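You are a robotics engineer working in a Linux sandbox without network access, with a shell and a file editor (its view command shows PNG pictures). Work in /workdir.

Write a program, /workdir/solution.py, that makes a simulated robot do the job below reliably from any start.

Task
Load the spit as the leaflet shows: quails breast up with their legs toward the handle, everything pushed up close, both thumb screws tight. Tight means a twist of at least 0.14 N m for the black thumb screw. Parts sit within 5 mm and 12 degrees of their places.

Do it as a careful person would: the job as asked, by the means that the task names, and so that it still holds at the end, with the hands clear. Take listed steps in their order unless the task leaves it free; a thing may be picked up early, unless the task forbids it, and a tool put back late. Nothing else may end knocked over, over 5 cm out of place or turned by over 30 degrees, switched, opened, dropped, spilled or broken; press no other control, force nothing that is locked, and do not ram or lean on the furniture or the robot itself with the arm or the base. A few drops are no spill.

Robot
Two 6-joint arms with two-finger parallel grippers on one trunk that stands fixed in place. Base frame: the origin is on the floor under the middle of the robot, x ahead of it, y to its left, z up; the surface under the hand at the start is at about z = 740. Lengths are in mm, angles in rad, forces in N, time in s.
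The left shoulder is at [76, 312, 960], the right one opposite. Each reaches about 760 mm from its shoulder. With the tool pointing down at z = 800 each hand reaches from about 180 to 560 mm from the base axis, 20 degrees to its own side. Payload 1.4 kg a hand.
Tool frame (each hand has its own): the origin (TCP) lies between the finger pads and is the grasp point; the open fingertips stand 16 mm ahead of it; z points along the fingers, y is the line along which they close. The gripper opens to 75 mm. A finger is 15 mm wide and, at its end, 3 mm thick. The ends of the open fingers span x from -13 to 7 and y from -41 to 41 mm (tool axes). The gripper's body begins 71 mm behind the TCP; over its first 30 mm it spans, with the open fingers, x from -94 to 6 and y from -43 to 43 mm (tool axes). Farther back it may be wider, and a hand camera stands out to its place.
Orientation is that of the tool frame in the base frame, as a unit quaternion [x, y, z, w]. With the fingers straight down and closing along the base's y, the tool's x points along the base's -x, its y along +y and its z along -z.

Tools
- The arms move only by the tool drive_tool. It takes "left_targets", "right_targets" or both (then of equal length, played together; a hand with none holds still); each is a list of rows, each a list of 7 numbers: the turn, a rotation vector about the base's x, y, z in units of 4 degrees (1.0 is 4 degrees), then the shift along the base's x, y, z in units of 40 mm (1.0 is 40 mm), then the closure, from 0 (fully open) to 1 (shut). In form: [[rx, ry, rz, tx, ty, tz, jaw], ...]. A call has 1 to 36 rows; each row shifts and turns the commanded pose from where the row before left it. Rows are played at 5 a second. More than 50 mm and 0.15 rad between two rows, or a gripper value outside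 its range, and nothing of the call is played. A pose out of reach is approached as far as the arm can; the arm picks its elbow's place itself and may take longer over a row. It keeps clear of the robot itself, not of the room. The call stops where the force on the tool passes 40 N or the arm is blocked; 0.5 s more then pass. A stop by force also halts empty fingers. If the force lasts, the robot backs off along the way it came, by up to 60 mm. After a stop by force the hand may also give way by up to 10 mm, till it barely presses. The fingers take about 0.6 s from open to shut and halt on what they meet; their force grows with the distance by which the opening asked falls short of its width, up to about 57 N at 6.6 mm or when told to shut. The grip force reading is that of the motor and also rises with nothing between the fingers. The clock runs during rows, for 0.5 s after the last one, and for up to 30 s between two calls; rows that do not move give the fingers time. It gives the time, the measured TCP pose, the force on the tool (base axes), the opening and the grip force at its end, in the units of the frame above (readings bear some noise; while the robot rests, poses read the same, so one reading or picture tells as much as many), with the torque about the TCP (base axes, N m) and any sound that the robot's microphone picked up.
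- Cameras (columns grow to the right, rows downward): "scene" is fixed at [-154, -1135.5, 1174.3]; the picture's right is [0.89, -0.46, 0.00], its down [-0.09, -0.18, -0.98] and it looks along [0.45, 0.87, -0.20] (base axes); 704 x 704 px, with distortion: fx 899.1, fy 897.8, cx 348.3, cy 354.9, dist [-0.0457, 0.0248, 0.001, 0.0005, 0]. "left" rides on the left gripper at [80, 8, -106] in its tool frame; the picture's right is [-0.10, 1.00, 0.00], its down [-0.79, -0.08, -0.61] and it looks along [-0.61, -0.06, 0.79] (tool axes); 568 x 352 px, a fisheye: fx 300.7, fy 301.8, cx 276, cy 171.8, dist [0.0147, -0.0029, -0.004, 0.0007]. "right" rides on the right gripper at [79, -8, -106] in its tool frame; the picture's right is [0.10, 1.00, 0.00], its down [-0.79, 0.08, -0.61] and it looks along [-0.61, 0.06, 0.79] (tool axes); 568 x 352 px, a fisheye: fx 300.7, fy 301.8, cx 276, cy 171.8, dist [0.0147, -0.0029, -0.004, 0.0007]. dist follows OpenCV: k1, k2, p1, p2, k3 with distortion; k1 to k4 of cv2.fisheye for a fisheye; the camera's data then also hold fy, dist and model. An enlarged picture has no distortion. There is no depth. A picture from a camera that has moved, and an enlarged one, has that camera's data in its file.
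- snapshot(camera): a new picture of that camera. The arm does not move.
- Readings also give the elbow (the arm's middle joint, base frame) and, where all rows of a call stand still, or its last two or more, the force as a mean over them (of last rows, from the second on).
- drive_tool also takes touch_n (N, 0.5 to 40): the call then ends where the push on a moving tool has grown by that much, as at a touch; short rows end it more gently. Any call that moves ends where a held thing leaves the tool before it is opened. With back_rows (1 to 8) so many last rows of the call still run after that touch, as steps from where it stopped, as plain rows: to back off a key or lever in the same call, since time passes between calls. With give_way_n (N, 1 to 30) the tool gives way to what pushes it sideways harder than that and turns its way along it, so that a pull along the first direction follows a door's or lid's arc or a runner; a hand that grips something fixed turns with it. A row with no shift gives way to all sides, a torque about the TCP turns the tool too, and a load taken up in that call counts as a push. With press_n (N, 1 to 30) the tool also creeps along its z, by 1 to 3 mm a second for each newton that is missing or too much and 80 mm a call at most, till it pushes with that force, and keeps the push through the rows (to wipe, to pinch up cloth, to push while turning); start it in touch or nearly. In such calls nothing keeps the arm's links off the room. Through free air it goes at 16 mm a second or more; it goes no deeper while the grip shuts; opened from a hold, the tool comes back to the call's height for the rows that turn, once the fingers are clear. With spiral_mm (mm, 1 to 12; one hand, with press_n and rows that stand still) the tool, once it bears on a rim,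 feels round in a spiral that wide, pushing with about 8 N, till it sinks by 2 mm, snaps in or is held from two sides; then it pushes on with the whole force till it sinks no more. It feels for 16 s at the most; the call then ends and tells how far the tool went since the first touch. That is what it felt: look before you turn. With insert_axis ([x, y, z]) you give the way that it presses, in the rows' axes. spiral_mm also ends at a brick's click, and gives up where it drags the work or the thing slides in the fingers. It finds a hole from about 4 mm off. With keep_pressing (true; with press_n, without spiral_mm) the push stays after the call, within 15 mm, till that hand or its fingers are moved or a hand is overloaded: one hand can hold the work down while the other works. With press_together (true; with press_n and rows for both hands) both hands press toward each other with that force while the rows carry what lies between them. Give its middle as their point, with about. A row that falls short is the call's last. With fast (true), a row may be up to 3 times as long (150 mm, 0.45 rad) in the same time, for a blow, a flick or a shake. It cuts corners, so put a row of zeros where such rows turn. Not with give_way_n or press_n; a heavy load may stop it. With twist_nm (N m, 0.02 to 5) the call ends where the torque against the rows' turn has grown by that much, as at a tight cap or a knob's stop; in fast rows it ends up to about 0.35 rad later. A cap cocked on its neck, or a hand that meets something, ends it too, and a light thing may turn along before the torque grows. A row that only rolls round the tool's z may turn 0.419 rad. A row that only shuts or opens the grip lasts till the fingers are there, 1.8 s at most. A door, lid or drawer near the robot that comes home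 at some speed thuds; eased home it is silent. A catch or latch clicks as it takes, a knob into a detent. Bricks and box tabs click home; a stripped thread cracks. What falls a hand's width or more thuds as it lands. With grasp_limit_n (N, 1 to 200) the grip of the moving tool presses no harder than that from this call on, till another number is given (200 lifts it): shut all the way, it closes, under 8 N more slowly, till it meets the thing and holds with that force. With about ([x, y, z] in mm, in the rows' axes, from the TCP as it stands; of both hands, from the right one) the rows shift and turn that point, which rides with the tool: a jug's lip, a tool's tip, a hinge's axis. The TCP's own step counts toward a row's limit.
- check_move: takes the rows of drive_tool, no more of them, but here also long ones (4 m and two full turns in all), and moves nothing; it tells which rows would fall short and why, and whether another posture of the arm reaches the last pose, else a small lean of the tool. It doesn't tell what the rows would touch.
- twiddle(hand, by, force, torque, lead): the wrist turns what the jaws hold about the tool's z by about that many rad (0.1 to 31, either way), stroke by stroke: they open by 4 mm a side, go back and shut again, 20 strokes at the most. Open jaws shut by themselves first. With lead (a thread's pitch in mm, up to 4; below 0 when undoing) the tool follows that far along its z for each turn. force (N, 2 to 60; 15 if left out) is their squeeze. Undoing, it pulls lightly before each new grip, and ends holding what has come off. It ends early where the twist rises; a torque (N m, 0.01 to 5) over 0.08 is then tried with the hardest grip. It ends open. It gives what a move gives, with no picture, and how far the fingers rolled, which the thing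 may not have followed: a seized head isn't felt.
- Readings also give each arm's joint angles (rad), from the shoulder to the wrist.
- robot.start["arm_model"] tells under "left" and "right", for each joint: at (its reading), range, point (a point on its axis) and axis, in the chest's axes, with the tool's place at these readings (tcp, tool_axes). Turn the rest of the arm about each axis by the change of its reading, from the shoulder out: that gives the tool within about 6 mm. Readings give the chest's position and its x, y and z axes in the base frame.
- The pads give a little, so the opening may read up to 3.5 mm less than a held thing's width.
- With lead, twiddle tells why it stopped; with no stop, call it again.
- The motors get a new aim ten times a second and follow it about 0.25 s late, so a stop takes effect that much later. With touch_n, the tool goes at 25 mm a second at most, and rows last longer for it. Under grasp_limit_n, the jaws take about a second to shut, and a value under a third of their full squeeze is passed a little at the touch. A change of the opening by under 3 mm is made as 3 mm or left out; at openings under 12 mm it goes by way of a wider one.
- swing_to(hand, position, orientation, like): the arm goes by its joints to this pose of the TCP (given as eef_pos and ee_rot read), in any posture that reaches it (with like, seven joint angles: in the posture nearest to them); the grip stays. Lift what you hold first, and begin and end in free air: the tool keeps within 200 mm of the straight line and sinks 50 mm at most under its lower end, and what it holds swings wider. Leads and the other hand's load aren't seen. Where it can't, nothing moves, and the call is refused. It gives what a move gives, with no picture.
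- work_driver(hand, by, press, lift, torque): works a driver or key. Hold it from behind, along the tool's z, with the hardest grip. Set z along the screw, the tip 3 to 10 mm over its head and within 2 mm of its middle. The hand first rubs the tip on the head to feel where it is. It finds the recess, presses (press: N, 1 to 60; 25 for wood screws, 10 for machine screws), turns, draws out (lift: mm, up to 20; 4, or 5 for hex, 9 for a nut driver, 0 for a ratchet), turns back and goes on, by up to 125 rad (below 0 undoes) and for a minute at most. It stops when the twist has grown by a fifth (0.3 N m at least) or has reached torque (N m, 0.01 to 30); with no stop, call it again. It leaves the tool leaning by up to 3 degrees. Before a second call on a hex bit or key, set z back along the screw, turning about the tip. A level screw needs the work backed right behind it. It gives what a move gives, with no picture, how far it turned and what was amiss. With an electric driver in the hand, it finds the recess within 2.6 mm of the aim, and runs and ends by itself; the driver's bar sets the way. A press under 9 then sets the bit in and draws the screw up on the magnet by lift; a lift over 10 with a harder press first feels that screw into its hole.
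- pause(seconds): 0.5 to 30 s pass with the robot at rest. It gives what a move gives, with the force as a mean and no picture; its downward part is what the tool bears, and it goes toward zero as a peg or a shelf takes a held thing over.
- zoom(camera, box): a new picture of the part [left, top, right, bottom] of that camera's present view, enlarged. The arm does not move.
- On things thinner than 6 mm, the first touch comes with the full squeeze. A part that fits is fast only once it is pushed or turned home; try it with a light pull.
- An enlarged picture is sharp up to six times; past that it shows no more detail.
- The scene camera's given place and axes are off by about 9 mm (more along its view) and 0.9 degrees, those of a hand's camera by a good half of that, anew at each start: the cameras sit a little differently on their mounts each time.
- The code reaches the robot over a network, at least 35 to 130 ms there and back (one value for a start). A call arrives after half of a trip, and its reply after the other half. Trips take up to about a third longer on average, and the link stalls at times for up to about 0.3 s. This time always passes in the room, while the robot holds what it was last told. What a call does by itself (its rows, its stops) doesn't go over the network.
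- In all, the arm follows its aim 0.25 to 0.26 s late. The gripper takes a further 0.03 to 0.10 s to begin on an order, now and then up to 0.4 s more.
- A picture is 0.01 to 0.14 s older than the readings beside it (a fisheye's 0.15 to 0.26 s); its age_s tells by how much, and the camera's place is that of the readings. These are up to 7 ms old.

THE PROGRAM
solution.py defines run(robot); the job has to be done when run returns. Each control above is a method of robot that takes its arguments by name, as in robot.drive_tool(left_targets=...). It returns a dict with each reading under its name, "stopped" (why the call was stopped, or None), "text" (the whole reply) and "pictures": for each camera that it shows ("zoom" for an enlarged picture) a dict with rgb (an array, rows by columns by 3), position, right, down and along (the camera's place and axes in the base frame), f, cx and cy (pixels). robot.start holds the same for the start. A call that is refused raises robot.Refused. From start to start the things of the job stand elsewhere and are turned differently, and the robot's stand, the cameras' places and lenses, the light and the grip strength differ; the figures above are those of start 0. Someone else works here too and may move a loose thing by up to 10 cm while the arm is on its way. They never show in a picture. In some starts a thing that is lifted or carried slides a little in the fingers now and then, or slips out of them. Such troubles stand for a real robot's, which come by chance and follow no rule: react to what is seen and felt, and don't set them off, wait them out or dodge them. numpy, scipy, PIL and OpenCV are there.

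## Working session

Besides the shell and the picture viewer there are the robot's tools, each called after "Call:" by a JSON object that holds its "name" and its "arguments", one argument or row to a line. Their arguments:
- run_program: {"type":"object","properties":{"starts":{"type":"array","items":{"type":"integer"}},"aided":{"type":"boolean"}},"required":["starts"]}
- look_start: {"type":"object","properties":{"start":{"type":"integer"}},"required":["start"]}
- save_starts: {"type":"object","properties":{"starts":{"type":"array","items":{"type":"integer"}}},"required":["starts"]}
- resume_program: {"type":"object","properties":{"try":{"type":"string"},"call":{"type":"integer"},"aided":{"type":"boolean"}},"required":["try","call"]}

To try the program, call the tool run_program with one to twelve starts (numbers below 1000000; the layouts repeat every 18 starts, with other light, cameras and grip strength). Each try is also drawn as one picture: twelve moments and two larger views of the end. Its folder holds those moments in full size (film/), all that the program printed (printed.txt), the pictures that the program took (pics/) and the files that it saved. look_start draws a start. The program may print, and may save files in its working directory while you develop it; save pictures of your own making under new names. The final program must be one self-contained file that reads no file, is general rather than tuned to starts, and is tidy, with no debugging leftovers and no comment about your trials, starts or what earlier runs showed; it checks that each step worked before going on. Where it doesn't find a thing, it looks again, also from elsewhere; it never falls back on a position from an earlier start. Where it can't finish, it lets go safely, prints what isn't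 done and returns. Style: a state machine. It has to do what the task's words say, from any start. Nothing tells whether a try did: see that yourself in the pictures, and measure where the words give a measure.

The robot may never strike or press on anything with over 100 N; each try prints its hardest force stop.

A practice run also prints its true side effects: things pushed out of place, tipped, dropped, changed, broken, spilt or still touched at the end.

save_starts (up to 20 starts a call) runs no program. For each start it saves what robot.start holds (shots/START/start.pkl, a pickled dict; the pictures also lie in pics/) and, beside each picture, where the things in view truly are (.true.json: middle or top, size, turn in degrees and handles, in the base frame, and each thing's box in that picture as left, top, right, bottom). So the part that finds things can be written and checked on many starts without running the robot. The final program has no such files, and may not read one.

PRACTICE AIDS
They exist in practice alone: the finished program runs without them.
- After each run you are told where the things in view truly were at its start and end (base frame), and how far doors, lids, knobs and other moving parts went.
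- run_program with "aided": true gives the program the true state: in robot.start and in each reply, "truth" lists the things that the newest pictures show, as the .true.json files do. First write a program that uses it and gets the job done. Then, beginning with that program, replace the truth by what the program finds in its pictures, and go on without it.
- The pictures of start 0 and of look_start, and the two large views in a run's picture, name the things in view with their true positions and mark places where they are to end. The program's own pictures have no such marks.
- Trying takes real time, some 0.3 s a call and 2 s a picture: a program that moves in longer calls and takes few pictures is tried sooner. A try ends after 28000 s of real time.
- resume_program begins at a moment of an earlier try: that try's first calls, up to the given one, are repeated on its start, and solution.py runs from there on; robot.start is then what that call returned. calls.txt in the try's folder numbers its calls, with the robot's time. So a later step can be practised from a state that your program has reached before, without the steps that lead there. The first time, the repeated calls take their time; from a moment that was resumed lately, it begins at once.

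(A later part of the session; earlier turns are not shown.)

```bash
cd /workdir && ls runs | tail -3 && ./S 051 26 1184 1800 200 "not black\|settle miss\|identify\|stroke\|torque grew\|measure_screw" | head -90
```

```text
050_start35
050_start45
051_start26
1184 STATE fetch screw
1190   observe screw 0.79 [422.8 297.3 753.8] y83.1 r[-0.0 0.5 -0.7] d[0.0 -1.1 1.5] TRUE [425, 310, 753] y173 t90
1194   last_look screw 0.90 [422.5 297.9 753.5] y83.6 r[-0.0 0.1 0.5] d[0.6 0.3 -0.3] TRUE [425, 310, 753] y173 t90
1199   took left screw 24.0 [-5.0 0.0 9.8] x[51.1 0.0 26.0] z[26.0 0.0 -51.1]
1202   check_hold screw 0.76 [420.7 296.8 773.6] y83.2 r[-0.2 -0.0 -0.6] d[-1.7 -0.6 -0.8] TRUE [424, 310, 772] y173 t89
1203 STATE set_screw screw
1203   azimuth (np.float64(0.28139070928759385), np.float64(-0.5890486225480862))
1207   check_hold screw 0.75 [535.7 302.5 885.4] y-136.3 r[0.2 0.3 0.3] d[-0.1 -0.2 -0.4] TRUE [537, 305, 873] y-171 t1
1209   <genexpr> end fork 0.50 [537.5 303.6 819.1] y-88.8 r[2.7 0.0 0.1] d[0.7 -0.6 -0.9] TRUE [541, 287, 824] y-90 t0
1209   <genexpr> end fork 0.83 [538.1 302.9 817.3] y-89.3 r[-2.5 0.0 -0.3] d[1.5 0.1 -2.8] TRUE [541, 287, 824] y-90 t0
1209   seen_miss screw 0.72 [533.6 304.9 886.4] y-151.2 r[0.0 -0.3 0.0] d[-1.0 -0.9 3.1] TRUE [537, 305, 873] y-171 t1
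1209   MISS [4.1 -0.5 -12.2] tip [535.3 302.1 851.4] lines [45.6 -33.0 -10.6] [42.9 34.4 -16.1] 23.8 TRUE [537, 305, 873] y-171 t1
1219   slide left 2.9/8.5 r[-0.1 -0.7 -0.2] d[1.9 -1.1 1.2] 23.8
1221   check_hold screw 0.77 [540.9 300.2 874.7] y-18.5 r[0.1 0.0 0.1] d[-0.1 0.0 -0.8] TRUE [542, 300, 861] y-171 t1
1222   <genexpr> end fork 0.69 [538.5 306.0 819.5] y-89.4 r[-0.2 0.1 -0.5] d[-1.6 0.5 -0.6] TRUE [541, 287, 824] y-90 t0
1222   <genexpr> end fork 0.79 [537.9 302.7 817.8] y-89.4 r[-0.8 0.0 -0.5] d[1.6 -0.1 -2.3] TRUE [541, 287, 824] y-90 t0
1222   seen_miss screw 0.79 [539.5 301.5 874.9] y-17.9 r[0.0 -0.1 0.0] d[-0.2 -0.3 1.8] TRUE [542, 300, 861] y-171 t1
1222   MISS [-1.0 4.9 -0.5] tip [541.3 300.1 840.7] lines [45.8 -34.0 -5.9] [42.9 34.4 -16.1] 23.8 TRUE [542, 300, 861] y-171 t1
1235   slide left 3.8/8.5 r[-0.0 -0.4 0.4] d[1.3 1.5 0.1] 23.8
1237   check_hold screw 0.70 [538.8 308.2 873.6] y1.8 r[0.0 -0.0 -0.0] d[-0.0 0.0 -0.2] TRUE [540, 308, 861] y-170 t1
1238   <genexpr> end fork 0.70 [538.8 305.2 818.0] y-89.1 r[1.2 0.0 -0.1] d[-0.8 0.8 -2.0] TRUE [541, 287, 824] y-90 t0
1238   <genexpr> end fork 0.78 [538.2 302.9 817.2] y-89.3 r[-2.5 0.0 -0.4] d[1.4 0.1 -2.8] TRUE [541, 287, 824] y-90 t0
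1238   seen_miss screw 0.68 [537.9 308.9 873.6] y11.6 r[0.0 -0.1 0.0] d[0.1 -0.1 1.2] TRUE [540, 308, 861] y-170 t1
1238   MISS [0.5 -3.6 -0.7] tip [539.0 308.2 839.6] lines [45.0 -35.0 -5.6] [42.9 34.4 -16.1] 23.8 TRUE [540, 308, 861] y-170 t1
1248   slide left 1.9/8.5 r[0.0 -0.6 -0.2] d[1.0 -1.2 -0.0] 23.8
1250   check_hold screw 0.81 [538.9 302.7 874.1] y15.9 r[0.0 -0.1 0.1] d[-0.0 0.0 -0.2] TRUE [540, 302, 861] y-171 t1
1251   <genexpr> end fork 0.67 [539.0 305.7 818.8] y-89.5 r[2.6 0.1 -0.5] d[-1.4 1.0 -1.2] TRUE [541, 287, 824] y-90 t0
1251   <genexpr> end fork 0.79 [538.2 303.0 817.8] y-89.5 r[1.8 0.1 -0.5] d[1.4 0.1 -2.2] TRUE [541, 287, 824] y-90 t0
1251   seen_miss screw 0.73 [538.2 303.5 874.0] y22.1 r[0.0 -0.1 0.0] d[0.2 -0.2 1.0] TRUE [540, 302, 861] y-171 t1
1251   MISS [-0.1 2.4 -0.4] tip [539.2 302.8 840.1] lines [45.6 -34.3 -5.7] [42.9 34.4 -16.1] 23.8 TRUE [540, 302, 861] y-171 t1
1263   slide left 2.9/8.5 r[0.0 -0.5 0.4] d[1.5 2.1 -0.0] 23.8
1265   check_hold screw 0.76 [539.3 307.8 874.0] y6.6 r[0.0 0.1 -0.1] d[-0.0 0.0 -0.2] TRUE [541, 307, 861] y-170 t1
1266   <genexpr> end fork 0.68 [539.1 305.3 818.2] y-89.1 r[1.0 0.0 -0.1] d[-0.9 1.1 -1.8] TRUE [541, 287, 824] y-90 t0
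1266   <genexpr> end fork 0.80 [538.0 302.8 817.6] y-89.4 r[-0.7 0.0 -0.4] d[1.6 -0.1 -2.4] TRUE [541, 287, 824] y-90 t0
1266   seen_miss screw 0.73 [538.6 308.3 873.5] y17.8 r[0.0 -0.1 -0.1] d[0.5 0.0 0.8] TRUE [541, 307, 861] y-170 t1
1266   MISS [-0.0 -2.9 -0.6] tip [539.6 307.9 840.0] lines [45.0 -35.1 -5.5] [42.9 34.4 -16.1] 23.8 TRUE [541, 307, 861] y-170 t1
1279   slide left 3.8/8.5 r[0.1 -0.4 0.1] d[0.8 0.4 -0.1] 23.8
1281   check_hold screw 0.74 [538.6 304.0 872.5] y23.1 r[0.0 -0.1 0.0] d[0.0 -0.0 -0.1] TRUE [540, 304, 860] y-170 t1
1282   <genexpr> end fork 0.72 [538.8 305.4 818.1] y-89.5 r[2.4 0.1 -0.5] d[-1.0 0.8 -1.9] TRUE [540, 287, 824] y-90 t0
1282   <genexpr> end fork 0.74 [538.2 303.0 817.7] y-89.5 r[1.8 0.1 -0.5] d[1.4 0.1 -2.4] TRUE [540, 287, 824] y-90 t0
1282   seen_miss screw 0.75 [537.8 304.7 872.2] y18.6 r[0.0 0.0 0.0] d[0.3 -0.2 1.0] TRUE [540, 304, 860] y-170 t1
1282   MISS [0.1 0.8 0.7] tip [538.8 304.1 838.5] lines [45.7 -34.2 -5.1] [42.9 34.4 -16.1] 23.8 TRUE [540, 304, 860] y-170 t1
1288   slide left 2.7/5.3 r[-0.0 -0.1 0.0] d[0.6 -0.2 0.6] 23.8
1290   check_hold screw 0.77 [539.2 303.8 870.3] y19.5 r[0.0 -0.1 0.0] d[0.0 -0.0 -0.0] TRUE [540, 304, 857] y-170 t1
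1291   <genexpr> end fork 0.66 [537.9 304.8 819.1] y-89.4 r[0.3 0.1 -0.4] d[-0.5 -0.1 -1.0] TRUE [541, 287, 824] y-90 t1
1291   <genexpr> end fork 0.75 [538.4 303.0 817.6] y-89.5 r[2.0 0.1 -0.6] d[1.4 0.3 -2.4] TRUE [541, 287, 824] y-90 t1
1291   seen_miss screw 0.77 [538.2 305.0 870.3] y21.2 r[0.0 -0.1 0.1] d[0.0 -0.5 1.5] TRUE [540, 304, 857] y-170 t1
1291   MISS [-0.2 0.1 3.6] tip [539.5 303.9 836.3] lines [45.7 -34.3 -4.2] [42.9 34.4 -16.1] 23.8 TRUE [540, 304, 857] y-170 t1
1291   let_go screw [36.3 1.4 50.3] x[-0.4 0.4 -57.3] z[-31.5 -47.9 -0.1]
1295 STATE turn_screw screw
1307   sunk 4.3 [538.5 304.7 871.7] x[-1.0 0.0 -57.3] z[-47.7 31.8 0.8] [538.0 304.7 821.1] x[0.1 -57.3 0.1] z[0.3 0.1 57.3] TRUE [541, 305, 857] y-170 t0
1307   swing left [-10.9 0.0 1.6] x[8.6 -0.0 56.7] z[56.7 0.0 -8.6] (np.float64(-5.497787143782138), np.float64(-8.246680715673207)) 0.3s
1415   sunk 9.8 [538.3 304.5 867.6] x[-2.4 0.2 -57.3] z[-47.6 31.8 2.1] [538.1 304.8 822.5] x[-1.6 -57.3 0.3] z[-0.0 0.3 57.3] TRUE [540, 304, 852] y-174 t0
1416 STATE close_up screw
1424   on rod handle [432.4 -0.0 -0.1] x[57.3 -1.1 -1.0] z[1.0 0.1 57.3] roll -0 TRUE [539, -90, 819] y-91 t1
1425 STATE fetch screw
1432   observe screw 0.81 [404.6 360.0 753.3] y-178.3 r[0.0 1.2 1.4] d[-1.7 -1.0 1.2] TRUE [392, 358, 753] y-89 t90
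1432   transfer left c0.3 [-2.0 -0.0 7.0] x[57.3 -0.1 0.3] z[0.3 0.2 -57.3] to [435.0 80.0 753.7] x[-0.0 -55.5 14.2] z[0.0 14.2 55.5] 0.7s
1436   last_look screw 0.82 [405.6 360.2 753.1] y-178.4 r[-0.1 0.4 -0.2] d[-1.0 -0.1 -0.1] TRUE [392, 358, 753] y-89 t90
1442   took left screw 23.8 [-2.0 -0.0 7.0] x[57.3 -0.1 0.3] z[0.3 0.2 -57.3]
1447   slide left 8.4/9.0 r[0.2 0.1 -0.1] d[-0.8 -0.4 0.0] 23.8
1447   let_go screw [260.6 -102.1 -69.0] x[55.7 0.3 13.6] z[-13.6 0.0 55.7]
1457   observe screw 0.72 [434.9 70.1 752.4] y-92.0 r[-0.0 -0.4 -1.9] d[9.2 0.1 0.1] TRUE [438, 57, 753] y-1 t90
1461   last_look screw 0.86 [433.4 67.9 752.5] y-91.8 r[0.0 -0.1 0.2] d[2.2 -1.4 0.0] TRUE [438, 57, 753] y-1 t90
1469   took left screw 23.8 [-5.0 0.0 9.8] x[51.1 0.0 26.0] z[26.0 0.0 -51.1]
1472   check_hold screw 0.62 [432.0 70.7 773.0] y-92.4 r[0.1 0.1 -0.9] d[-2.0 0.2 0.1] TRUE [432, 57, 771] y-2 t90
1473 STATE set_screw screw
1473   azimuth (np.float64(0.2876412231614268), np.float64(-0.5890486225480862))
1477   check_hold screw 0.60 [532.2 -24.3 885.1] y153.6 r[-0.0 -0.3 0.2] d[0.1 -0.0 -0.0] TRUE [537, -24, 874] y160 t1
1479   <genexpr> end fork 0.56 [534.0 -26.5 817.6] y89.8 r[-0.3 0.1 0.3] d[-0.7 1.6 -4.0] TRUE [540, -11, 824] y90 t0
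1479   <genexpr> end fork 0.73 [536.5 -28.2 818.4] y90.7 r[2.1 -0.0 1.2] d[-2.4 -0.9 -3.3] TRUE [540, -11, 824] y90 t0
1479   seen_miss screw 0.89 [530.5 -22.3 887.0] y165.0 r[-0.0 0.5 0.2] d[-1.9 -0.6 2.6] TRUE [537, -24, 874] y160 t1
1479   MISS [3.4 -4.1 -13.7] tip [531.4 -23.9 851.1] lines [45.1 -33.9 -10.0] [36.6 40.9 -16.4] 23.8 TRUE [537, -24, 874] y160 t1
1489   slide left 3.1/8.5 r[-0.2 -0.3 -0.1] d[0.5 -0.7 -0.2] 23.8
1491   check_hold screw 0.62 [535.6 -28.8 871.3] y-51.9 r[0.0 -0.1 0.1] d[-0.0 0.0 -0.1] TRUE [541, -28, 860] y160 t1
1492   <genexpr> end fork 0.58 [534.3 -27.4 818.8] y90.0 r[0.1 0.0 0.6] d[-1.6 1.3 -2.8] TRUE [540, -11, 825] y90 t2
1492   <genexpr> end fork 0.66 [536.6 -28.6 818.7] y90.1 r[3.4 -0.1 0.7] d[-2.8 -1.1 -3.0] TRUE [540, -11, 825] y90 t2
1492   seen_miss screw 0.85 [533.9 -26.5 873.1] y-56.2 r[-0.0 0.5 0.2] d[-1.9 -0.9 2.7] TRUE [541, -28, 860] y160 t1
1492   MISS [-0.4 -0.0 1.5] tip [535.8 -29.0 837.3] lines [46.1 -33.9 -3.2] [36.6 40.9 -16.4] 23.8 TRUE [541, -28, 860] y160 t1
1497   slide left 4.6/4.5 r[-0.1 -0.1 -0.2] d[-0.3 -0.4 0.9] 23.8
1499   check_hold screw 0.69 [535.6 -29.4 867.8] y-120.7 r[0.0 -0.4 0.4] d[-0.2 -0.1 -0.4] TRUE [540, -29, 857] y160 t1
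1500   <genexpr> end fork 0.62 [535.0 -27.5 816.9] y89.5 r[3.4 -0.0 0.1] d[-1.7 0.7 -4.8] TRUE [541, -12, 824] y90 t1
1500   <genexpr> end fork 0.71 [537.4 -28.8 818.6] y90.3 r[1.7 -0.0 0.9] d[-3.0 -1.8 -3.1] TRUE [541, -12, 824] y90 t1
1500   seen_miss screw 0.90 [534.6 -27.9 868.7] y-103.4 r[-0.0 0.3 0.3] d[-0.9 -0.7 1.7] TRUE [540, -29, 857] y160 t1
1500   MISS [1.1 1.2 3.6] tip [535.5 -29.7 833.8] lines [46.2 -33.9 -1.6] [36.6 40.9 -16.4] 23.8 TRUE [540, -29, 857] y160 t1
1500   let_go screw [369.5 0.1 46.0] x[0.1 -0.3 -57.3] z[-31.8 -47.7 0.1]
1504 STATE turn_screw screw
1515   sunk 5.4 [537.6 -30.2 868.9] x[-0.9 0.5 -57.3] z[-47.4 32.1 1.1] [537.0 -30.2 819.4] x[0.6 57.3 -0.3] z[-0.3 0.3 57.3] TRUE [541, -29, 857] y160 t0
1515   swing right [-8.4 0.0 7.1] x[36.9 -0.0 43.8] z[43.8 0.0 -36.9] (np.float64(-4.71238898038469), np.float64(-6.872233929727672)) 0.2s
1656   sunk 9.7 [536.5 -31.3 864.9] x[-1.0 -0.3 -57.3] z[-47.4 32.1 0.6] [536.3 -31.6 819.6] x[3.7 57.2 -0.2] z[-0.4 0.2 57.3] TRUE [540, -30, 852] y157 t0
```

```bash
cd /workdir && wc -l src/*.py && cat src/l_screws.py
```

```text
   170 src/a_base.py
   395 src/b_robot.py
   153 src/c_calib.py
   169 src/d_shapes.py
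   138 src/e_fit.py
   191 src/f_world.py
   232 src/g_parts.py
   209 src/h_plans.py
   189 src/i_hands.py
   278 src/j_scan.py
   351 src/k_rod.py
   155 src/l_screws.py
   377 src/m_job.py
  3007 total


# ---------------------------------------------------------------------------
# The thumb screws
# ---------------------------------------------------------------------------
LEAD_IN, THREAD_TRAVEL, PITCH = 3.5, 4.7, 0.8
TIGHT_HEIGHT = BOSS_TOP + SCREW_REACH - LEAD_IN - THREAD_TRAVEL
TWIST, WRIST_FRICTION = 0.19, 0.045  # N m; 0.14 count as tight
AZIMUTHS = np.arange(-16, 16) * np.pi / 16


class Screwer(Loader):
    """Standing the thumb screws in the end forks' bosses and turning them tight."""

    def screw_mounts(self, world, fork):
        kind, mounts = kind_of("screw"), []
        for arm, option in itertools.product(self.arms, kind.mounts):
            if self.best_azimuth(world, arm, fork, option)[0] < 4:
                mounts += [Mount(arm, option._replace(T=inverse(flip) @ option.T), flip) for flip in kind.alike]
        return mounts

    def best_azimuth(self, world, arm, fork, option):
        """The cost of standing a screw in the fork's boss from the best side, and that side."""
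        knob, skip = apply(fork.T, (0, 0, BOSS_TOP + SCREW_REACH)), (fork, arm.held)
        low, high = ([grip_cost(world, arm, standing(knob + lift * EZ, azimuth), option, skip) for azimuth in AZIMUTHS]
                     for lift in (-LEAD_IN, 16))
        costs = np.maximum(low, high) + 2 * (arm.side * AZIMUTHS + 0.55) ** 2  # Each hand keeps to its own side.
        return costs.min(), AZIMUTHS[costs.argmin()]

    def hover(self, arm, fork, flip, slant):
        """Holds the screw over the boss, with the other hand's camera watching from the side; returns the azimuth."""
        cost, azimuth = self.best_azimuth(self.world, arm, fork, Grip(flip @ arm.grasp, arm.width, 0))
        if not np.isfinite(cost):
            raise Trouble("the screw is not held well for the boss")
        top, wish = apply(fork.T, BOSS_TOP * EZ), turn((azimuth + arm.side * slant) * EZ) @ unit(EX - 0.5 * EZ)
        self.use(arm)
        self.go(arm, standing(top + (SCREW_REACH + 14) * EZ, azimuth) @ flip @ arm.grasp)
        world = self.world.beside(arm)
        world.travel(arm.partner, world.viewpoint(arm.partner, top, [fork, arm.held], distance=265.0, wish=wish))
        return azimuth

    def seen_miss(self, arm, fork):
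        """The way from the held screw's tip to the top of the boss, if the cameras of both hands agree on it."""
        own = self.check_hold(arm, SCREW_REACH * EX)
        other = arm.partner.zoom(apply(fork.T, 30 * EZ), 110)
        screw, hand = Thing("screw", SCREW, arm.held_pose), hand_at(arm.tool, arm.width)
        self.world.screen([own, other], fork.place, 40, [fork, arm.held])
        own.screens.append(screw)
        (near, found_near), (far, found_far) = (locate_across(fork, view, 12) for view in (own, other))
        top = apply(near, BOSS_TOP * EZ)
        other.T = shifted(other.T, top - apply(far, BOSS_TOP * EZ))
        other.screens = hand + [Thing("", END_FORK, near)]
        seen, found_screw = locate_across(screw, other, 9)
        weights = [np.eye(3) - 0.98 * np.outer(*[unit(top - view.eye)] * 2) for view in (own, other)]
        misses = [top - apply(T, SCREW_REACH * EX) for T in (screw.T, seen)]
        miss = np.linalg.solve(sum(weights), sum(map(np.dot, weights, misses)))
        if min(found_near, found_far, found_screw) > 0.36 and norm(weights[0] @ (misses[0] - miss)) < 1.1:
            return miss

    def insert(self, arm, fork, flip, slant):
        """Steers the held screw into the boss by sight; tells whether it stands in the hole."""
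        azimuth = self.hover(arm, fork, flip, slant)
        target, force = apply(arm.held_pose, SCREW_REACH * EX), 0.0
        for probe in range(10):
            miss = self.seen_miss(arm, fork)
            if miss is None:
                break
            if norm(miss[:2]) < 1.8 and miss[2] > 2.4:
                return True
            if norm(miss[:2]) < 1.0 and force == 1.5:
                force = 3.0
                arm.slide(arm.tool, -EZ, LEAD_IN + 2.5 - miss[2], force, 3)
                continue
            target[2] = apply(arm.held_pose, SCREW_REACH * EX)[2]
            target, force = target + miss * ([0.75, 0.75, 1] if probe > 1 else 1), 1.5
            if miss[2] > -2:
                arm.glide(shifted(arm.tool, (3 + miss[2]) * EZ), 4)
            start = standing(target + (SCREW_REACH + 3) * EZ, azimuth) @ flip @ arm.grasp
            arm.glide(start, 5)
            arm.settle(start, 0.6, 5, [EZ])
            arm.slide(start, -EZ, LEAD_IN + 5, force, 3)
        arm.withdraw(12 * EZ)
        return False

    def measure_screw(self, screw, fork):
        """Looks at a screw in its boss and returns how deep its tip is in."""
        views = self.views_of(screw, 3)
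        for shifts in (grid([12, 8, 6], 1.0), grid([30, 8, 6], 1.5)):
            T, found = locate("screw", [screw.T], shifts @ self.rod.T[:3, :3].T, views, (0.01, 0.1, 0.1, 3, 3, 3))
            if found > kind_of("screw").sure:
                break
        else:
            raise Missing("the screw does not stand in its boss")
        screw.put(T)
        guess = shifted(fork.T, self.along * (self.along @ (apply(T, SCREW_REACH * EX) - fork.place)))
        self.world.screen(views, fork.place, 40, [fork])
        T, found = locate(fork.name, [guess], grid([4, 2, 2], 1.0) @ fork.T[:3, :3].T, views, (0.08, 0.02, 0.05, 3, 2, 2))
        if found > 0.3:
            fork.put(T)
        return BOSS_TOP - apply(inverse(fork.T) @ screw.T, SCREW_REACH * EX)[2]

    def best_swing(self, screw, fork):
        """The arm, the grip and the azimuths of the longest clear stroke round the knob."""
        strokes = []
        for arm, tilt in itertools.product(self.arms, (0.15, 0.3, 0.5, 0.7, 0.9, 1.1)):
            option, run = knob_grip(tilt)._replace(spare=12), []
            for azimuth in np.r_[AZIMUTHS[::-1], AZIMUTHS[::-1] - 2 * np.pi]:
                T = standing(screw.place - 2 * EZ, azimuth)
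                run = run + [azimuth] if grip_cost(self.world, arm, T, option, (screw, fork)) < 3 else []
                strokes.append((min(len(run), 15) - 4 * tilt, len(strokes), arm, option, run[-15:]))
        _, _, arm, option, run = max(strokes)
        if len(run) < 4:
            raise Trouble("no hand can turn the screw")
        return arm, option, run[0], run[-1]

    def turn_knob(self, screw, fork, undo=False):
        """Turns a screw stroke by stroke until it twice holds against the twist, or undoes it by one stroke.

        While it turns, the hand bears toward the stand, so that it does not draw the fork away from its seat."""
        arm, option, first, last = self.best_swing(screw, fork)
        first, last = (last, first) if undo else (first, last)
        knob, middle, travel, held_up = screw.place - 1.5 * self.along, (first + last) / 2, 0.0, []

        def arc(start, end, step, bias=0.0):
            path = [arm.reach(standing(knob - bias * self.along, start + (end - start) * share) @ option.T, 0.0)
                    for share in eased(abs(end - start) / step)]
            return [q for q in path if q is not None]

        def azimuth():
            y = arm.tool[:3, 1]
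            return middle + (np.arctan2(-y[0], y[1]) - middle + np.pi) % (2 * np.pi) - np.pi

        self.use(arm, option.width + option.spare)
        self.go(arm, backed(standing(knob, first) @ option.T, APPROACH))
        arm.glide(standing(knob, first) @ option.T, 8)
        for _ in range(60):
            start = standing(knob, first) @ option.T
            if arm.settle(start, 1.0, 4, [EZ]) > 3.5 and arm.settle(start, 2.0, 4, [EZ]) > 3.5:
                raise self.world.failure(start, "the fingers do not get round the knob")
            arm.set_fingers(0, grasp_limit_n=float(np.clip(30 + 10 * (travel - THREAD_TRAVEL - 1), 30, 50)))
            if abs(arm.width + 1 - option.width) > 3:
                raise Trouble("the fingers missed the screw's knob")
            end, step = (max(last, first - 0.8), 0.05) if any(held_up[-3:]) else (last, 0.1)
            arm.follow(arc(first, end, step, 4.0) + arc(end, end, step), np.zeros(6), twist_nm=1.0 if undo else TWIST)
            held_up.append("torque grew" in (arm.stopped or "") or arm.twist > TWIST + WRIST_FRICTION)
            travel += PITCH * (first - azimuth()) / (2 * np.pi)
            knob[2] = max(screw.place[2] - travel, min(screw.place[2], fork.place[2] + TIGHT_HEIGHT))
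            arm.set_fingers(option.width + option.spare)
            arm.keep_in_step()
            if sum(held_up[-4:]) == 2 or undo:
                break
            arm.follow(arc(azimuth(), first, 0.125))
        screw.put(pose(screw.T[:3, :3], np.r_[screw.place[:2], knob[2]]))
        arm.withdraw(-35 * arm.tool[:3, 2])
        return sum(held_up[-4:]) == 2
```

```bash
cd /workdir && cat src/m_job.py && cat exp9.py && cat build.sh && cat e.py
```

```text
# ---------------------------------------------------------------------------
# The job as a state machine: each state is a method that returns the next state
# ---------------------------------------------------------------------------
class Job(Screwer):
    def __init__(self, robot):
        super().__init__(robot)
        self.views = self.part = self.arm = self.flip = self.seats = None
        self.robot, self.screws, self.counts, self.lean = robot, [], collections.Counter(), 0.0

    @property
    def step(self):
        return LEAFLET_STEPS[len(self.loaded)] if len(self.loaded) < len(LEAFLET_STEPS) else None

    @property
    def fork(self):
        """The end fork that gets the next screw."""
        return [thing for thing in self.loaded if thing.name == "end fork"][len(self.screws)]

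    def loose(self, *names):
        return [thing for thing in self.world.named(*names) if thing not in self.loaded + self.screws]

    def finished_world(self):
        world = copy.copy(self.world)
        world.things = world.things + [Thing(step.name, kind_of(step.name).shape, self.slot(step.seat) @ step.flip)
                                       for step in LEAFLET_STEPS[len(self.loaded):]]
        return world

    def mounts_for(self, name):
        """The grips for the next part of a kind."""
        if name == "screw":
            world = self.finished_world()
            forks = [thing for thing in world.named("end fork") if thing.low[2] > TABLE + 40]
            return self.screw_mounts(world, max(forks, key=lambda fork: fork.place[1] * (-1 if self.screws else 1)))
        return self.rod_mounts(next(step for step in LEAFLET_STEPS[len(self.loaded):] if step.name == name))

    def ways_to_move(self, thing, mounts):
        """Grips for carrying a part, the grips for it afterwards, and a way to drag it if carrying is awkward.

        A handle on a wrong side is rolled onto the next, if need be after it is carried into the open.
        A toppled part that is hard to right where it lies is first taken into the open as it is."""
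        outward = -self.rod.T[:3, 1]
        if lies_on_wrong_side(thing, mounts):
            shift = 22 * unit(np.cross(EZ, thing.T[:3, 0]))
            roll = best_drag(self.world, self.arms, thing, sorted((shift, -shift), key=lambda way: -way @ outward), np.zeros(3))
            if roll and roll.cost < 1.2:
                return [], mounts, roll
            mounts = [mount._replace(grip=mount.grip._replace(T=rolled(np.pi / 4) @ mount.grip.T)) for mount in mounts]
        takes = best_takes(self.world, self.arms, thing, next_rests(thing))
        if is_toppled(thing) and (not takes or takes[0].cost > 3.5):
            later = takes_in_the_open(self.arms, thing)
            if later and (not takes or takes[0].cost > min(take.cost for take in later) + 1.2):
                rest = settled(thing.name, thing.T)
                plain = best_takes(self.world, self.arms, thing, [pose(rest[:3, :3], (rest[2, 3] - TABLE) * EZ)])
                if plain and (not takes or plain[0].cost < takes[0].cost - 1):
                    takes, mounts = plain, [Mount(arm, take.grip, None) for take in later for arm in self.arms]
        if takes and (takes[0].cost < 4.5 + 1.5 * self.counts[thing, "dragged"] or thing.name in ("quail", "end fork")):
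            return takes, mounts, None
        return takes, mounts, best_drag(self.world, self.arms, thing, outward_shifts(thing, outward, 30 * bool(takes)), outward)

    def transfer(self, thing, mounts):
        """Lays a part where, and how, it can be taken for the spit, or at least drags it nearer; then looks at it."""
        takes, mounts, drag = self.ways_to_move(thing, mounts)
        if drag:
            before = thing.T
            self.counts[thing, "dragged"] += 1
            self.drag(drag.arm, thing, drag.tool, drag.shift)
            places = [thing.T, before, between(before, thing.T, 0.5)]
        elif takes:
            take, T = plan_transfer(self.world, self.finished_world(), takes, thing, mounts)
            self.lift(take.arm, thing, take.grip)
            self.put_down(take.arm, T @ take.arm.grasp)
            places = [thing.T]
        else:
            return self.make_room(thing)
        for T in places:
            thing.put(T)
            with contextlib.suppress(Missing):
                return self.observe(thing)
        raise Missing("the %s is not where it was put" % thing.name)

    def make_room(self, thing):
        """Moves a neighbour that keeps the hands from a part."""
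        for other in sorted(self.loose(*PARTS), key=lambda other: norm(other.place - thing.place))[1:4]:
            self.world.things.remove(other)
            helps = any(self.ways_to_move(thing, None)[::2])
            self.world.things.append(other)
            if helps and any(self.ways_to_move(other, None)[::2]):
                self.part = other
                self.observe(other)
                self.transfer(other, self.mounts_for(other.name))
                self.part = thing
                return
        raise Trouble("no hand gets at the %s" % thing.name)

    def gets_shut_in(self, thing):
        """Whether the loaded spit would put a part out of reach."""
        if thing.name == "bearing" or thing.gap(Thing("", ROD, shifted(self.rod.T, -60 * EZ)), 110.0) >= 110:
            return False
        later = self.finished_world()
        return best_mount(later, thing, thing.T, self.mounts_for(thing.name))[0] > 3 and \
            not any(take.cost < 2.7 for take in best_takes(later, self.arms, thing, next_rests(thing)))

    def on_spit(self, T):
        """Whether the part at work, at T, is on the rod or, for a screw, in its boss."""
        if self.part.name == "screw":
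            return self.step is None and norm(apply(T, (SCREW_REACH - 4) * EX) - apply(self.fork.T, BOSS_TOP * EZ)) < 15
        return self.off_rod(T) < 14 and self.station(T) < self.length - 10 - 12 * (self.part.name != "handle")

    def free_hands(self):
        """Leaves what a hand holds on the rod, or puts it back on the table, and draws the hand back."""
        for arm in self.arms:
            if not arm.in_step:
                arm.regain_aim()
            if arm.held and (not arm.taken_at or (self.step and self.on_spit(arm.held_pose))):
                self.let_go(arm, 12)
            elif arm.held:
                way_off = max(self.length + 70 - self.station(arm.held_pose), 1) * self.along
                arm.withdraw(way_off if self.off_rod(arm.held_pose) < 20 else 12 * EZ)
                self.world.bad_poses.append(arm.taken_at[0])
                self.use(arm)
                self.put_down(arm, *arm.taken_at, doubt=10)
            elif self.world.arm_gap(arm, arm.q) < 10:
                arm.set_fingers(arm.opening or min(arm.width + 8, FULL_OPENING))
                arm.withdraw(-APPROACH * arm.tool[:3, 2])

    def set_level(self, quail):
        """Sets a loaded quail back on the middle of the rod."""
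        self.arm = self.regrip(quail, LEAFLET_STEPS[self.loaded.index(quail)], UNTURNED)
        self.leave_on_rod(self.arm, False)

    def sits_askew(self, thing):
        """Whether a second look confirms that a part does not sit level."""
        if not self.sits_level(thing):
            self.measure_on_rod([thing], 8)
        return not self.sits_level(thing)

    def count(self, what, limit):
        """Counts how often something is tried at the present step."""
        key = what, len(self.loaded), len(self.screws)
        self.counts[key] += 1
        if self.counts[key] > limit:
            raise Stuck("too many tries to " + what)
        return self.counts[key]

    def enter(self, state):
        """Runs one state and returns the next."""
        try:
            try:
                return getattr(self, state)()
            except (Trouble, self.robot.Refused) as trouble:
                print("Trouble in state %s: %s" % (state, trouble))
                self.count("recover", 12)
                return "recover"
        except Stuck as reason:
            print("Giving up:", reason)
            return "give_up"

    # -- states
    def survey(self):
        self.views = self.look_round()
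        return "find_parts"

    def find_parts(self):
        self.take_stock(self.chart_table(self.views), trusting=True)
        self.views = None
        self.level()
        return "gauge"

    def gauge(self):
        self.measure_rod()
        return "search" if self.lacking() else "clear"

    def search(self):
        """Looks for the lacking parts all over the table and, for the part at work, on the spit."""
        if self.step is None:
            screw = Thing("screw", SCREW, standing(apply(self.fork.T, (TIGHT_HEIGHT + 2) * EZ), 0.0))
            with contextlib.suppress(Missing):
                self.measure_screw(screw, self.fork)
                self.part = screw
                self.world.things.append(screw)
                return "turn_screw"
        self.look_again()
        if self.step and self.flip is not None and self.part.name == self.step.name and self.part.name in self.lacking():
            self.part = Thing(self.part.name, self.part.shape, self.slot(self.length - 25))
            self.seek_on_rod(self.part, self.step, self.flip)
            self.world.things.append(self.part)
            return "inspect"
        if self.lacking():
            self.upset.update(self.lacking())
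            raise Missing("not found: " + ", ".join(self.lacking()))
        return "clear"

    def clear(self):
        """Moves a part that the loaded spit would put out of reach, the nearest first."""
        for thing in sorted(self.loose(*PARTS), key=lambda thing: thing.place[0]) if self.step else ():
            if self.counts[thing] < 8 and self.gets_shut_in(thing) and \
                    (self.counts[thing] < 3 or any(self.ways_to_move(thing, None)[::2])):
                self.part = thing
                self.counts[thing] += 1
                self.observe(thing)
                self.transfer(thing, self.mounts_for(thing.name))
                return "clear"
        return "fetch"

    def fetch(self):
        """Takes the next part with a grip that will do for the spit."""
        if len(self.screws) == 2:
            return "finish"
        name = self.step.name if self.step else "screw"
        mounts = self.mounts_for(name)
        if not mounts:
            raise Trouble("no hand can bring the %s to the spit" % name)
        self.part = part = min(self.loose(name), key=lambda thing: min(best_mount(self.world, thing, thing.T, mounts)[0], 5))
        self.observe(part)
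        for patience in (3.5, 4.0, 4.5, 6.0, np.inf, np.inf, np.inf):
            cost, mount = best_mount(self.world, part, part.T, mounts)
            if cost < patience:
                self.arm, self.flip, self.lean = mount.arm, mount.flip, 0.0
                self.lift(self.arm, part, mount.grip)
                self.check_hold(self.arm)
                moved = difference(inverse(self.arm.grasp), inverse(mount.grip.T))
                if self.step and (norm(moved[:3]) > 0.3 or norm(moved[3:]) > (10 if name == "quail" else 7)):
                    raise Trouble("the %s sits askew in the fingers" % name)
                return "mount" if self.step else "set_screw"
            self.transfer(part, mounts)
        raise Trouble("the %s does not come to lie within reach" % name)

    def mount(self):
        self.thread(self.arm, self.step, self.flip)
        return "advance"

    def advance(self):
        """Takes the held part as far along the rod as this hand can."""
        step, arm = self.step, self.arm
        arrives = seated = self.carry(arm, step, self.flip)
        if arrives and step.entry:
            apart = 1.8 if self.count("get the tines into the quail", 8) % 2 else 3.4
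            offsets = self.lean + apart * np.array([0, 1, -1])
            seated = self.spike(arm, step, offsets) if step.name == "quail" else self.stab(arm, step, self.flip, offsets)
            if not seated:
                self.draw_back(arm, step, self.flip)
        self.leave_on_rod(arm, seated)
        if step.name in ("quail", "handle") or arrives != seated:
            return "inspect"
        return "change_hands" if step.entry and not arrives else "push"

    def change_hands(self):
        self.count("take the part along the rod", 12)
        self.arm = self.regrip(self.part, self.step, self.flip)
        return "advance"

    def back_off(self):
        """Draws back a part whose tines, or the tines before it, have gone wrong."""
        step, (s, aside) = self.step, self.on_rod(self.part.T)[:2, 3]
        self.count("draw the part back", 4)
        self.lean = -1.5 * np.sign(aside) * (step.name == "quail")
        self.arm = self.regrip(self.part, step, self.flip, self.seat(step) + step.entry + 12 - s)
        self.draw_back(self.arm, step, self.flip)
        self.leave_on_rod(self.arm, False)
        return "inspect"

    def push(self):
        self.push_home(self.part, self.step, self.flip, min(2 + 3 * self.count("push the part home", 10), 14))
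        return "inspect"

    def inspect(self):
        """Looks where the part sits on the rod and decides what it still needs."""
        step, part, soft = self.step, self.part, self.step.name == "quail"
        before = self.loaded[-1:] if self.station(part.T) < step.seat + 60 and step.name != "handle" else []
        self.measure_on_rod(before + [part])
        if before and self.sits_askew(before[0]):
            self.count("level the quail", 4)
            self.set_level(before[0])
            return "inspect"
        s, level = self.station(part.T), self.sits_level(part)
        gap = s - self.seat(step)
        tries = self.count("seat the part", 12) if gap < max(step.entry - 4, 8) else 0
        if level and gap < 2.2 + 0.35 * tries and (s < step.seat + 4.5 or soft or tries > 2):
            self.loaded.append(part)
            return "clear" if self.step else "review"
        if step.entry and tries and gap > (4 if soft else 10) and (not level or tries % 3 == 0):
            return "back_off"
        return "change_hands" if soft or (step.entry and gap > 12) else "push"

    def review(self):
        """Before the screws lock the forks: do all the quails still sit level?"""
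        self.seats = {thing: max(self.station(thing.T), step.seat * self.length / ROD_LENGTH)
                      for thing, step in zip(self.loaded, LEAFLET_STEPS)}
        for quail in self.loaded[6:1:-2]:
            self.measure_on_rod([quail], 8)
            while self.sits_askew(quail):
                self.count("level the quail", 6)
                self.set_level(quail)
                self.measure_on_rod([quail], 8)
        return "fetch"

    def set_screw(self):
        if not any(self.insert(self.arm, self.fork, self.flip, slant) for slant in (1.45, 1.0, 1.9)):
            raise Trouble("the screw does not go into the boss")
        self.let_go(self.arm, 14)
        return "turn_screw"

    def turn_screw(self):
        self.measure_screw(self.part, self.fork)
        if not self.turn_knob(self.part, self.fork):
            raise Trouble("the screw does not get tight")
        if self.measure_screw(self.part, self.fork) < LEAD_IN + THREAD_TRAVEL - 1.5:
            raise Trouble("the screw is not all the way in")
        return "close_up"

    def close_up(self):
        """If the turning has drawn the parts apart, pushes them up again; with the screw undone, if its fork has moved."""
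        handle, tries = self.loaded[-1], self.count("close up the parts", 20)
        self.measure_on_rod([handle])
        if self.station(handle.T) < self.seats[handle] + 2.5 or tries > 4:
            self.screws.append(self.part)
            return "fetch"
        self.measure_on_rod([self.fork], 8)
        drawn = self.station(self.fork.T) - self.seats[self.fork]
        undo = drawn > 3 and tries < 4
        if undo:
            self.turn_knob(self.part, self.fork, undo=True)
            for thing in (self.part, self.fork):
                thing.put(shifted(thing.T, -drawn * self.along))
        self.push_home(handle, LEAFLET_STEPS[-1], UNTURNED, 8)
        return "turn_screw" if undo else "close_up"

    def recover(self):
        """After a trouble: frees the hands and finds out what has become of the part at work."""
        if self.rod is None or self.views:
            return "survey"
        self.free_hands()
        part = self.part
        if self.length is None:
            return "gauge"
        if part not in self.loose(*PARTS):
            return "search" if self.lacking() else "review" if part in self.loaded[8:] else "clear"
        with contextlib.suppress(Missing):
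            if not self.on_spit(part.T):
                if part.low[2] > TABLE + 15:
                    part.put(settled(part.name, part.T))
                self.observe(part, 3)
                return "clear"
            if self.step:
                self.seek_on_rod(part, self.step, self.flip)
                return "inspect"
            self.measure_screw(part, self.fork)
            return "turn_screw"
        self.world.things.remove(part)
        self.upset.add(part.name)
        self.look_near(part.place)
        return "search" if self.lacking() else "clear"

    def give_up(self):
        for attempt in (self.free_hands, self.lower_and_open, self.finish):
            with contextlib.suppress(Trouble, self.robot.Refused):
                attempt()
        left = [step.name for step in LEAFLET_STEPS[len(self.loaded):]] + ["thumb screw"] * (2 - len(self.screws))
        print("Not done:", ", ".join(left) or "drawing the hands back")

    def lower_and_open(self):
        for arm in self.arms:
            if arm.held:
                arm.slide(arm.tool, -EZ, arm.tool[2, 3] - TABLE, 2.0)
                self.let_go(arm, 12)

    def finish(self):
        for arm in self.arms:
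            self.world.travel(arm, PARKED)


def run(robot):
    job, state = Job(robot), "survey"
    while state:
        state = job.enter(state)

STOP_AT=None; MAX_TROUBLES=12; SHORT=[]; LIMIT=7000
def shorten():
    global LEAFLET_STEPS
    log('SHORT'); del LEAFLET_STEPS[2:7]
    LEAFLET_STEPS[2]=LEAFLET_STEPS[2]._replace(entry=0)
    def push(self):
        if len(self.loaded)==2: return 'inspect'
        self.push_home(self.part,self.step,self.flip,min(5*self.count("push the part home",6),25)); return 'inspect'
    def inspect(self,old=Job.inspect):
        if len(self.loaded)<2: return old(self)
        self.measure_on_rod(self.loaded[2:]+[self.part]); self.loaded.append(self.part); return 'fetch'
    Job.push,Job.inspect=push,inspect
def run(robot):
    spy(); robot,saved=restore(robot)
    job,state=saved or (Job(robot),'survey')
    if not saved: job.short=any(norm(np.subtract(robot.start['left_eef_pos'],p))<.3 for p in SHORT)
    if job.short: shorten()
    troubles=0; T0=time.time()
    try:
      while state and state!=STOP_AT:
        t0=time.time(); log('STATE',state,job.step.name if job.step else 'screw')
        state=job.enter(state); troubles+=state=='recover'
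        if state not in('find_parts','finish',None): checkpoint(robot,'%s (%.0fs)'%(state,time.time()-t0),(job,state))
        if troubles>MAX_TROUBLES or time.time()-T0>LIMIT: print('cut off'); break
    except Exception: print(traceback.format_exc()[-500:]); log(traceback.format_exc())
    finally: log('SPENT %.0f'%(time.time()-T0),time.process_time(),dict(SPENT)); print('loaded',len(job.loaded),'screws',len(job.screws))
#!/bin/bash
# lib.py = library + development helpers; solution.py = that + an experiment file
cd /workdir; cat src/[a-z]_*.py exp_common.py > lib.py; cat lib.py $1 > solution.py; python3 -m py_compile solution.py
import glob
def files(): return sorted(glob.glob('/workdir/src/*.py'))
def sub(a,b,path=None,all=False):
    hits=[f for f in ([path] if path else files()) if a in open(f).read()]
    assert len(hits)==1 or (all and hits),(hits,a[:70])
    for f in hits:
        s=open(f).read(); assert all or s.count(a)==1,('many',a[:70]); open(f,'w').write(s.replace(a,b))
def cut(a,b,new):
    """replace from a up to (not including) b"""
    hits=[f for f in files() if a in open(f).read()]; assert len(hits)==1,(hits,a[:70])
    s=open(hits[0]).read(); assert s.count(a)==1,('many',a); i=s.index(a); j=s.index(b,i+1) if b else len(s); open(hits[0],'w').write(s[:i]+new+s[j:])
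```

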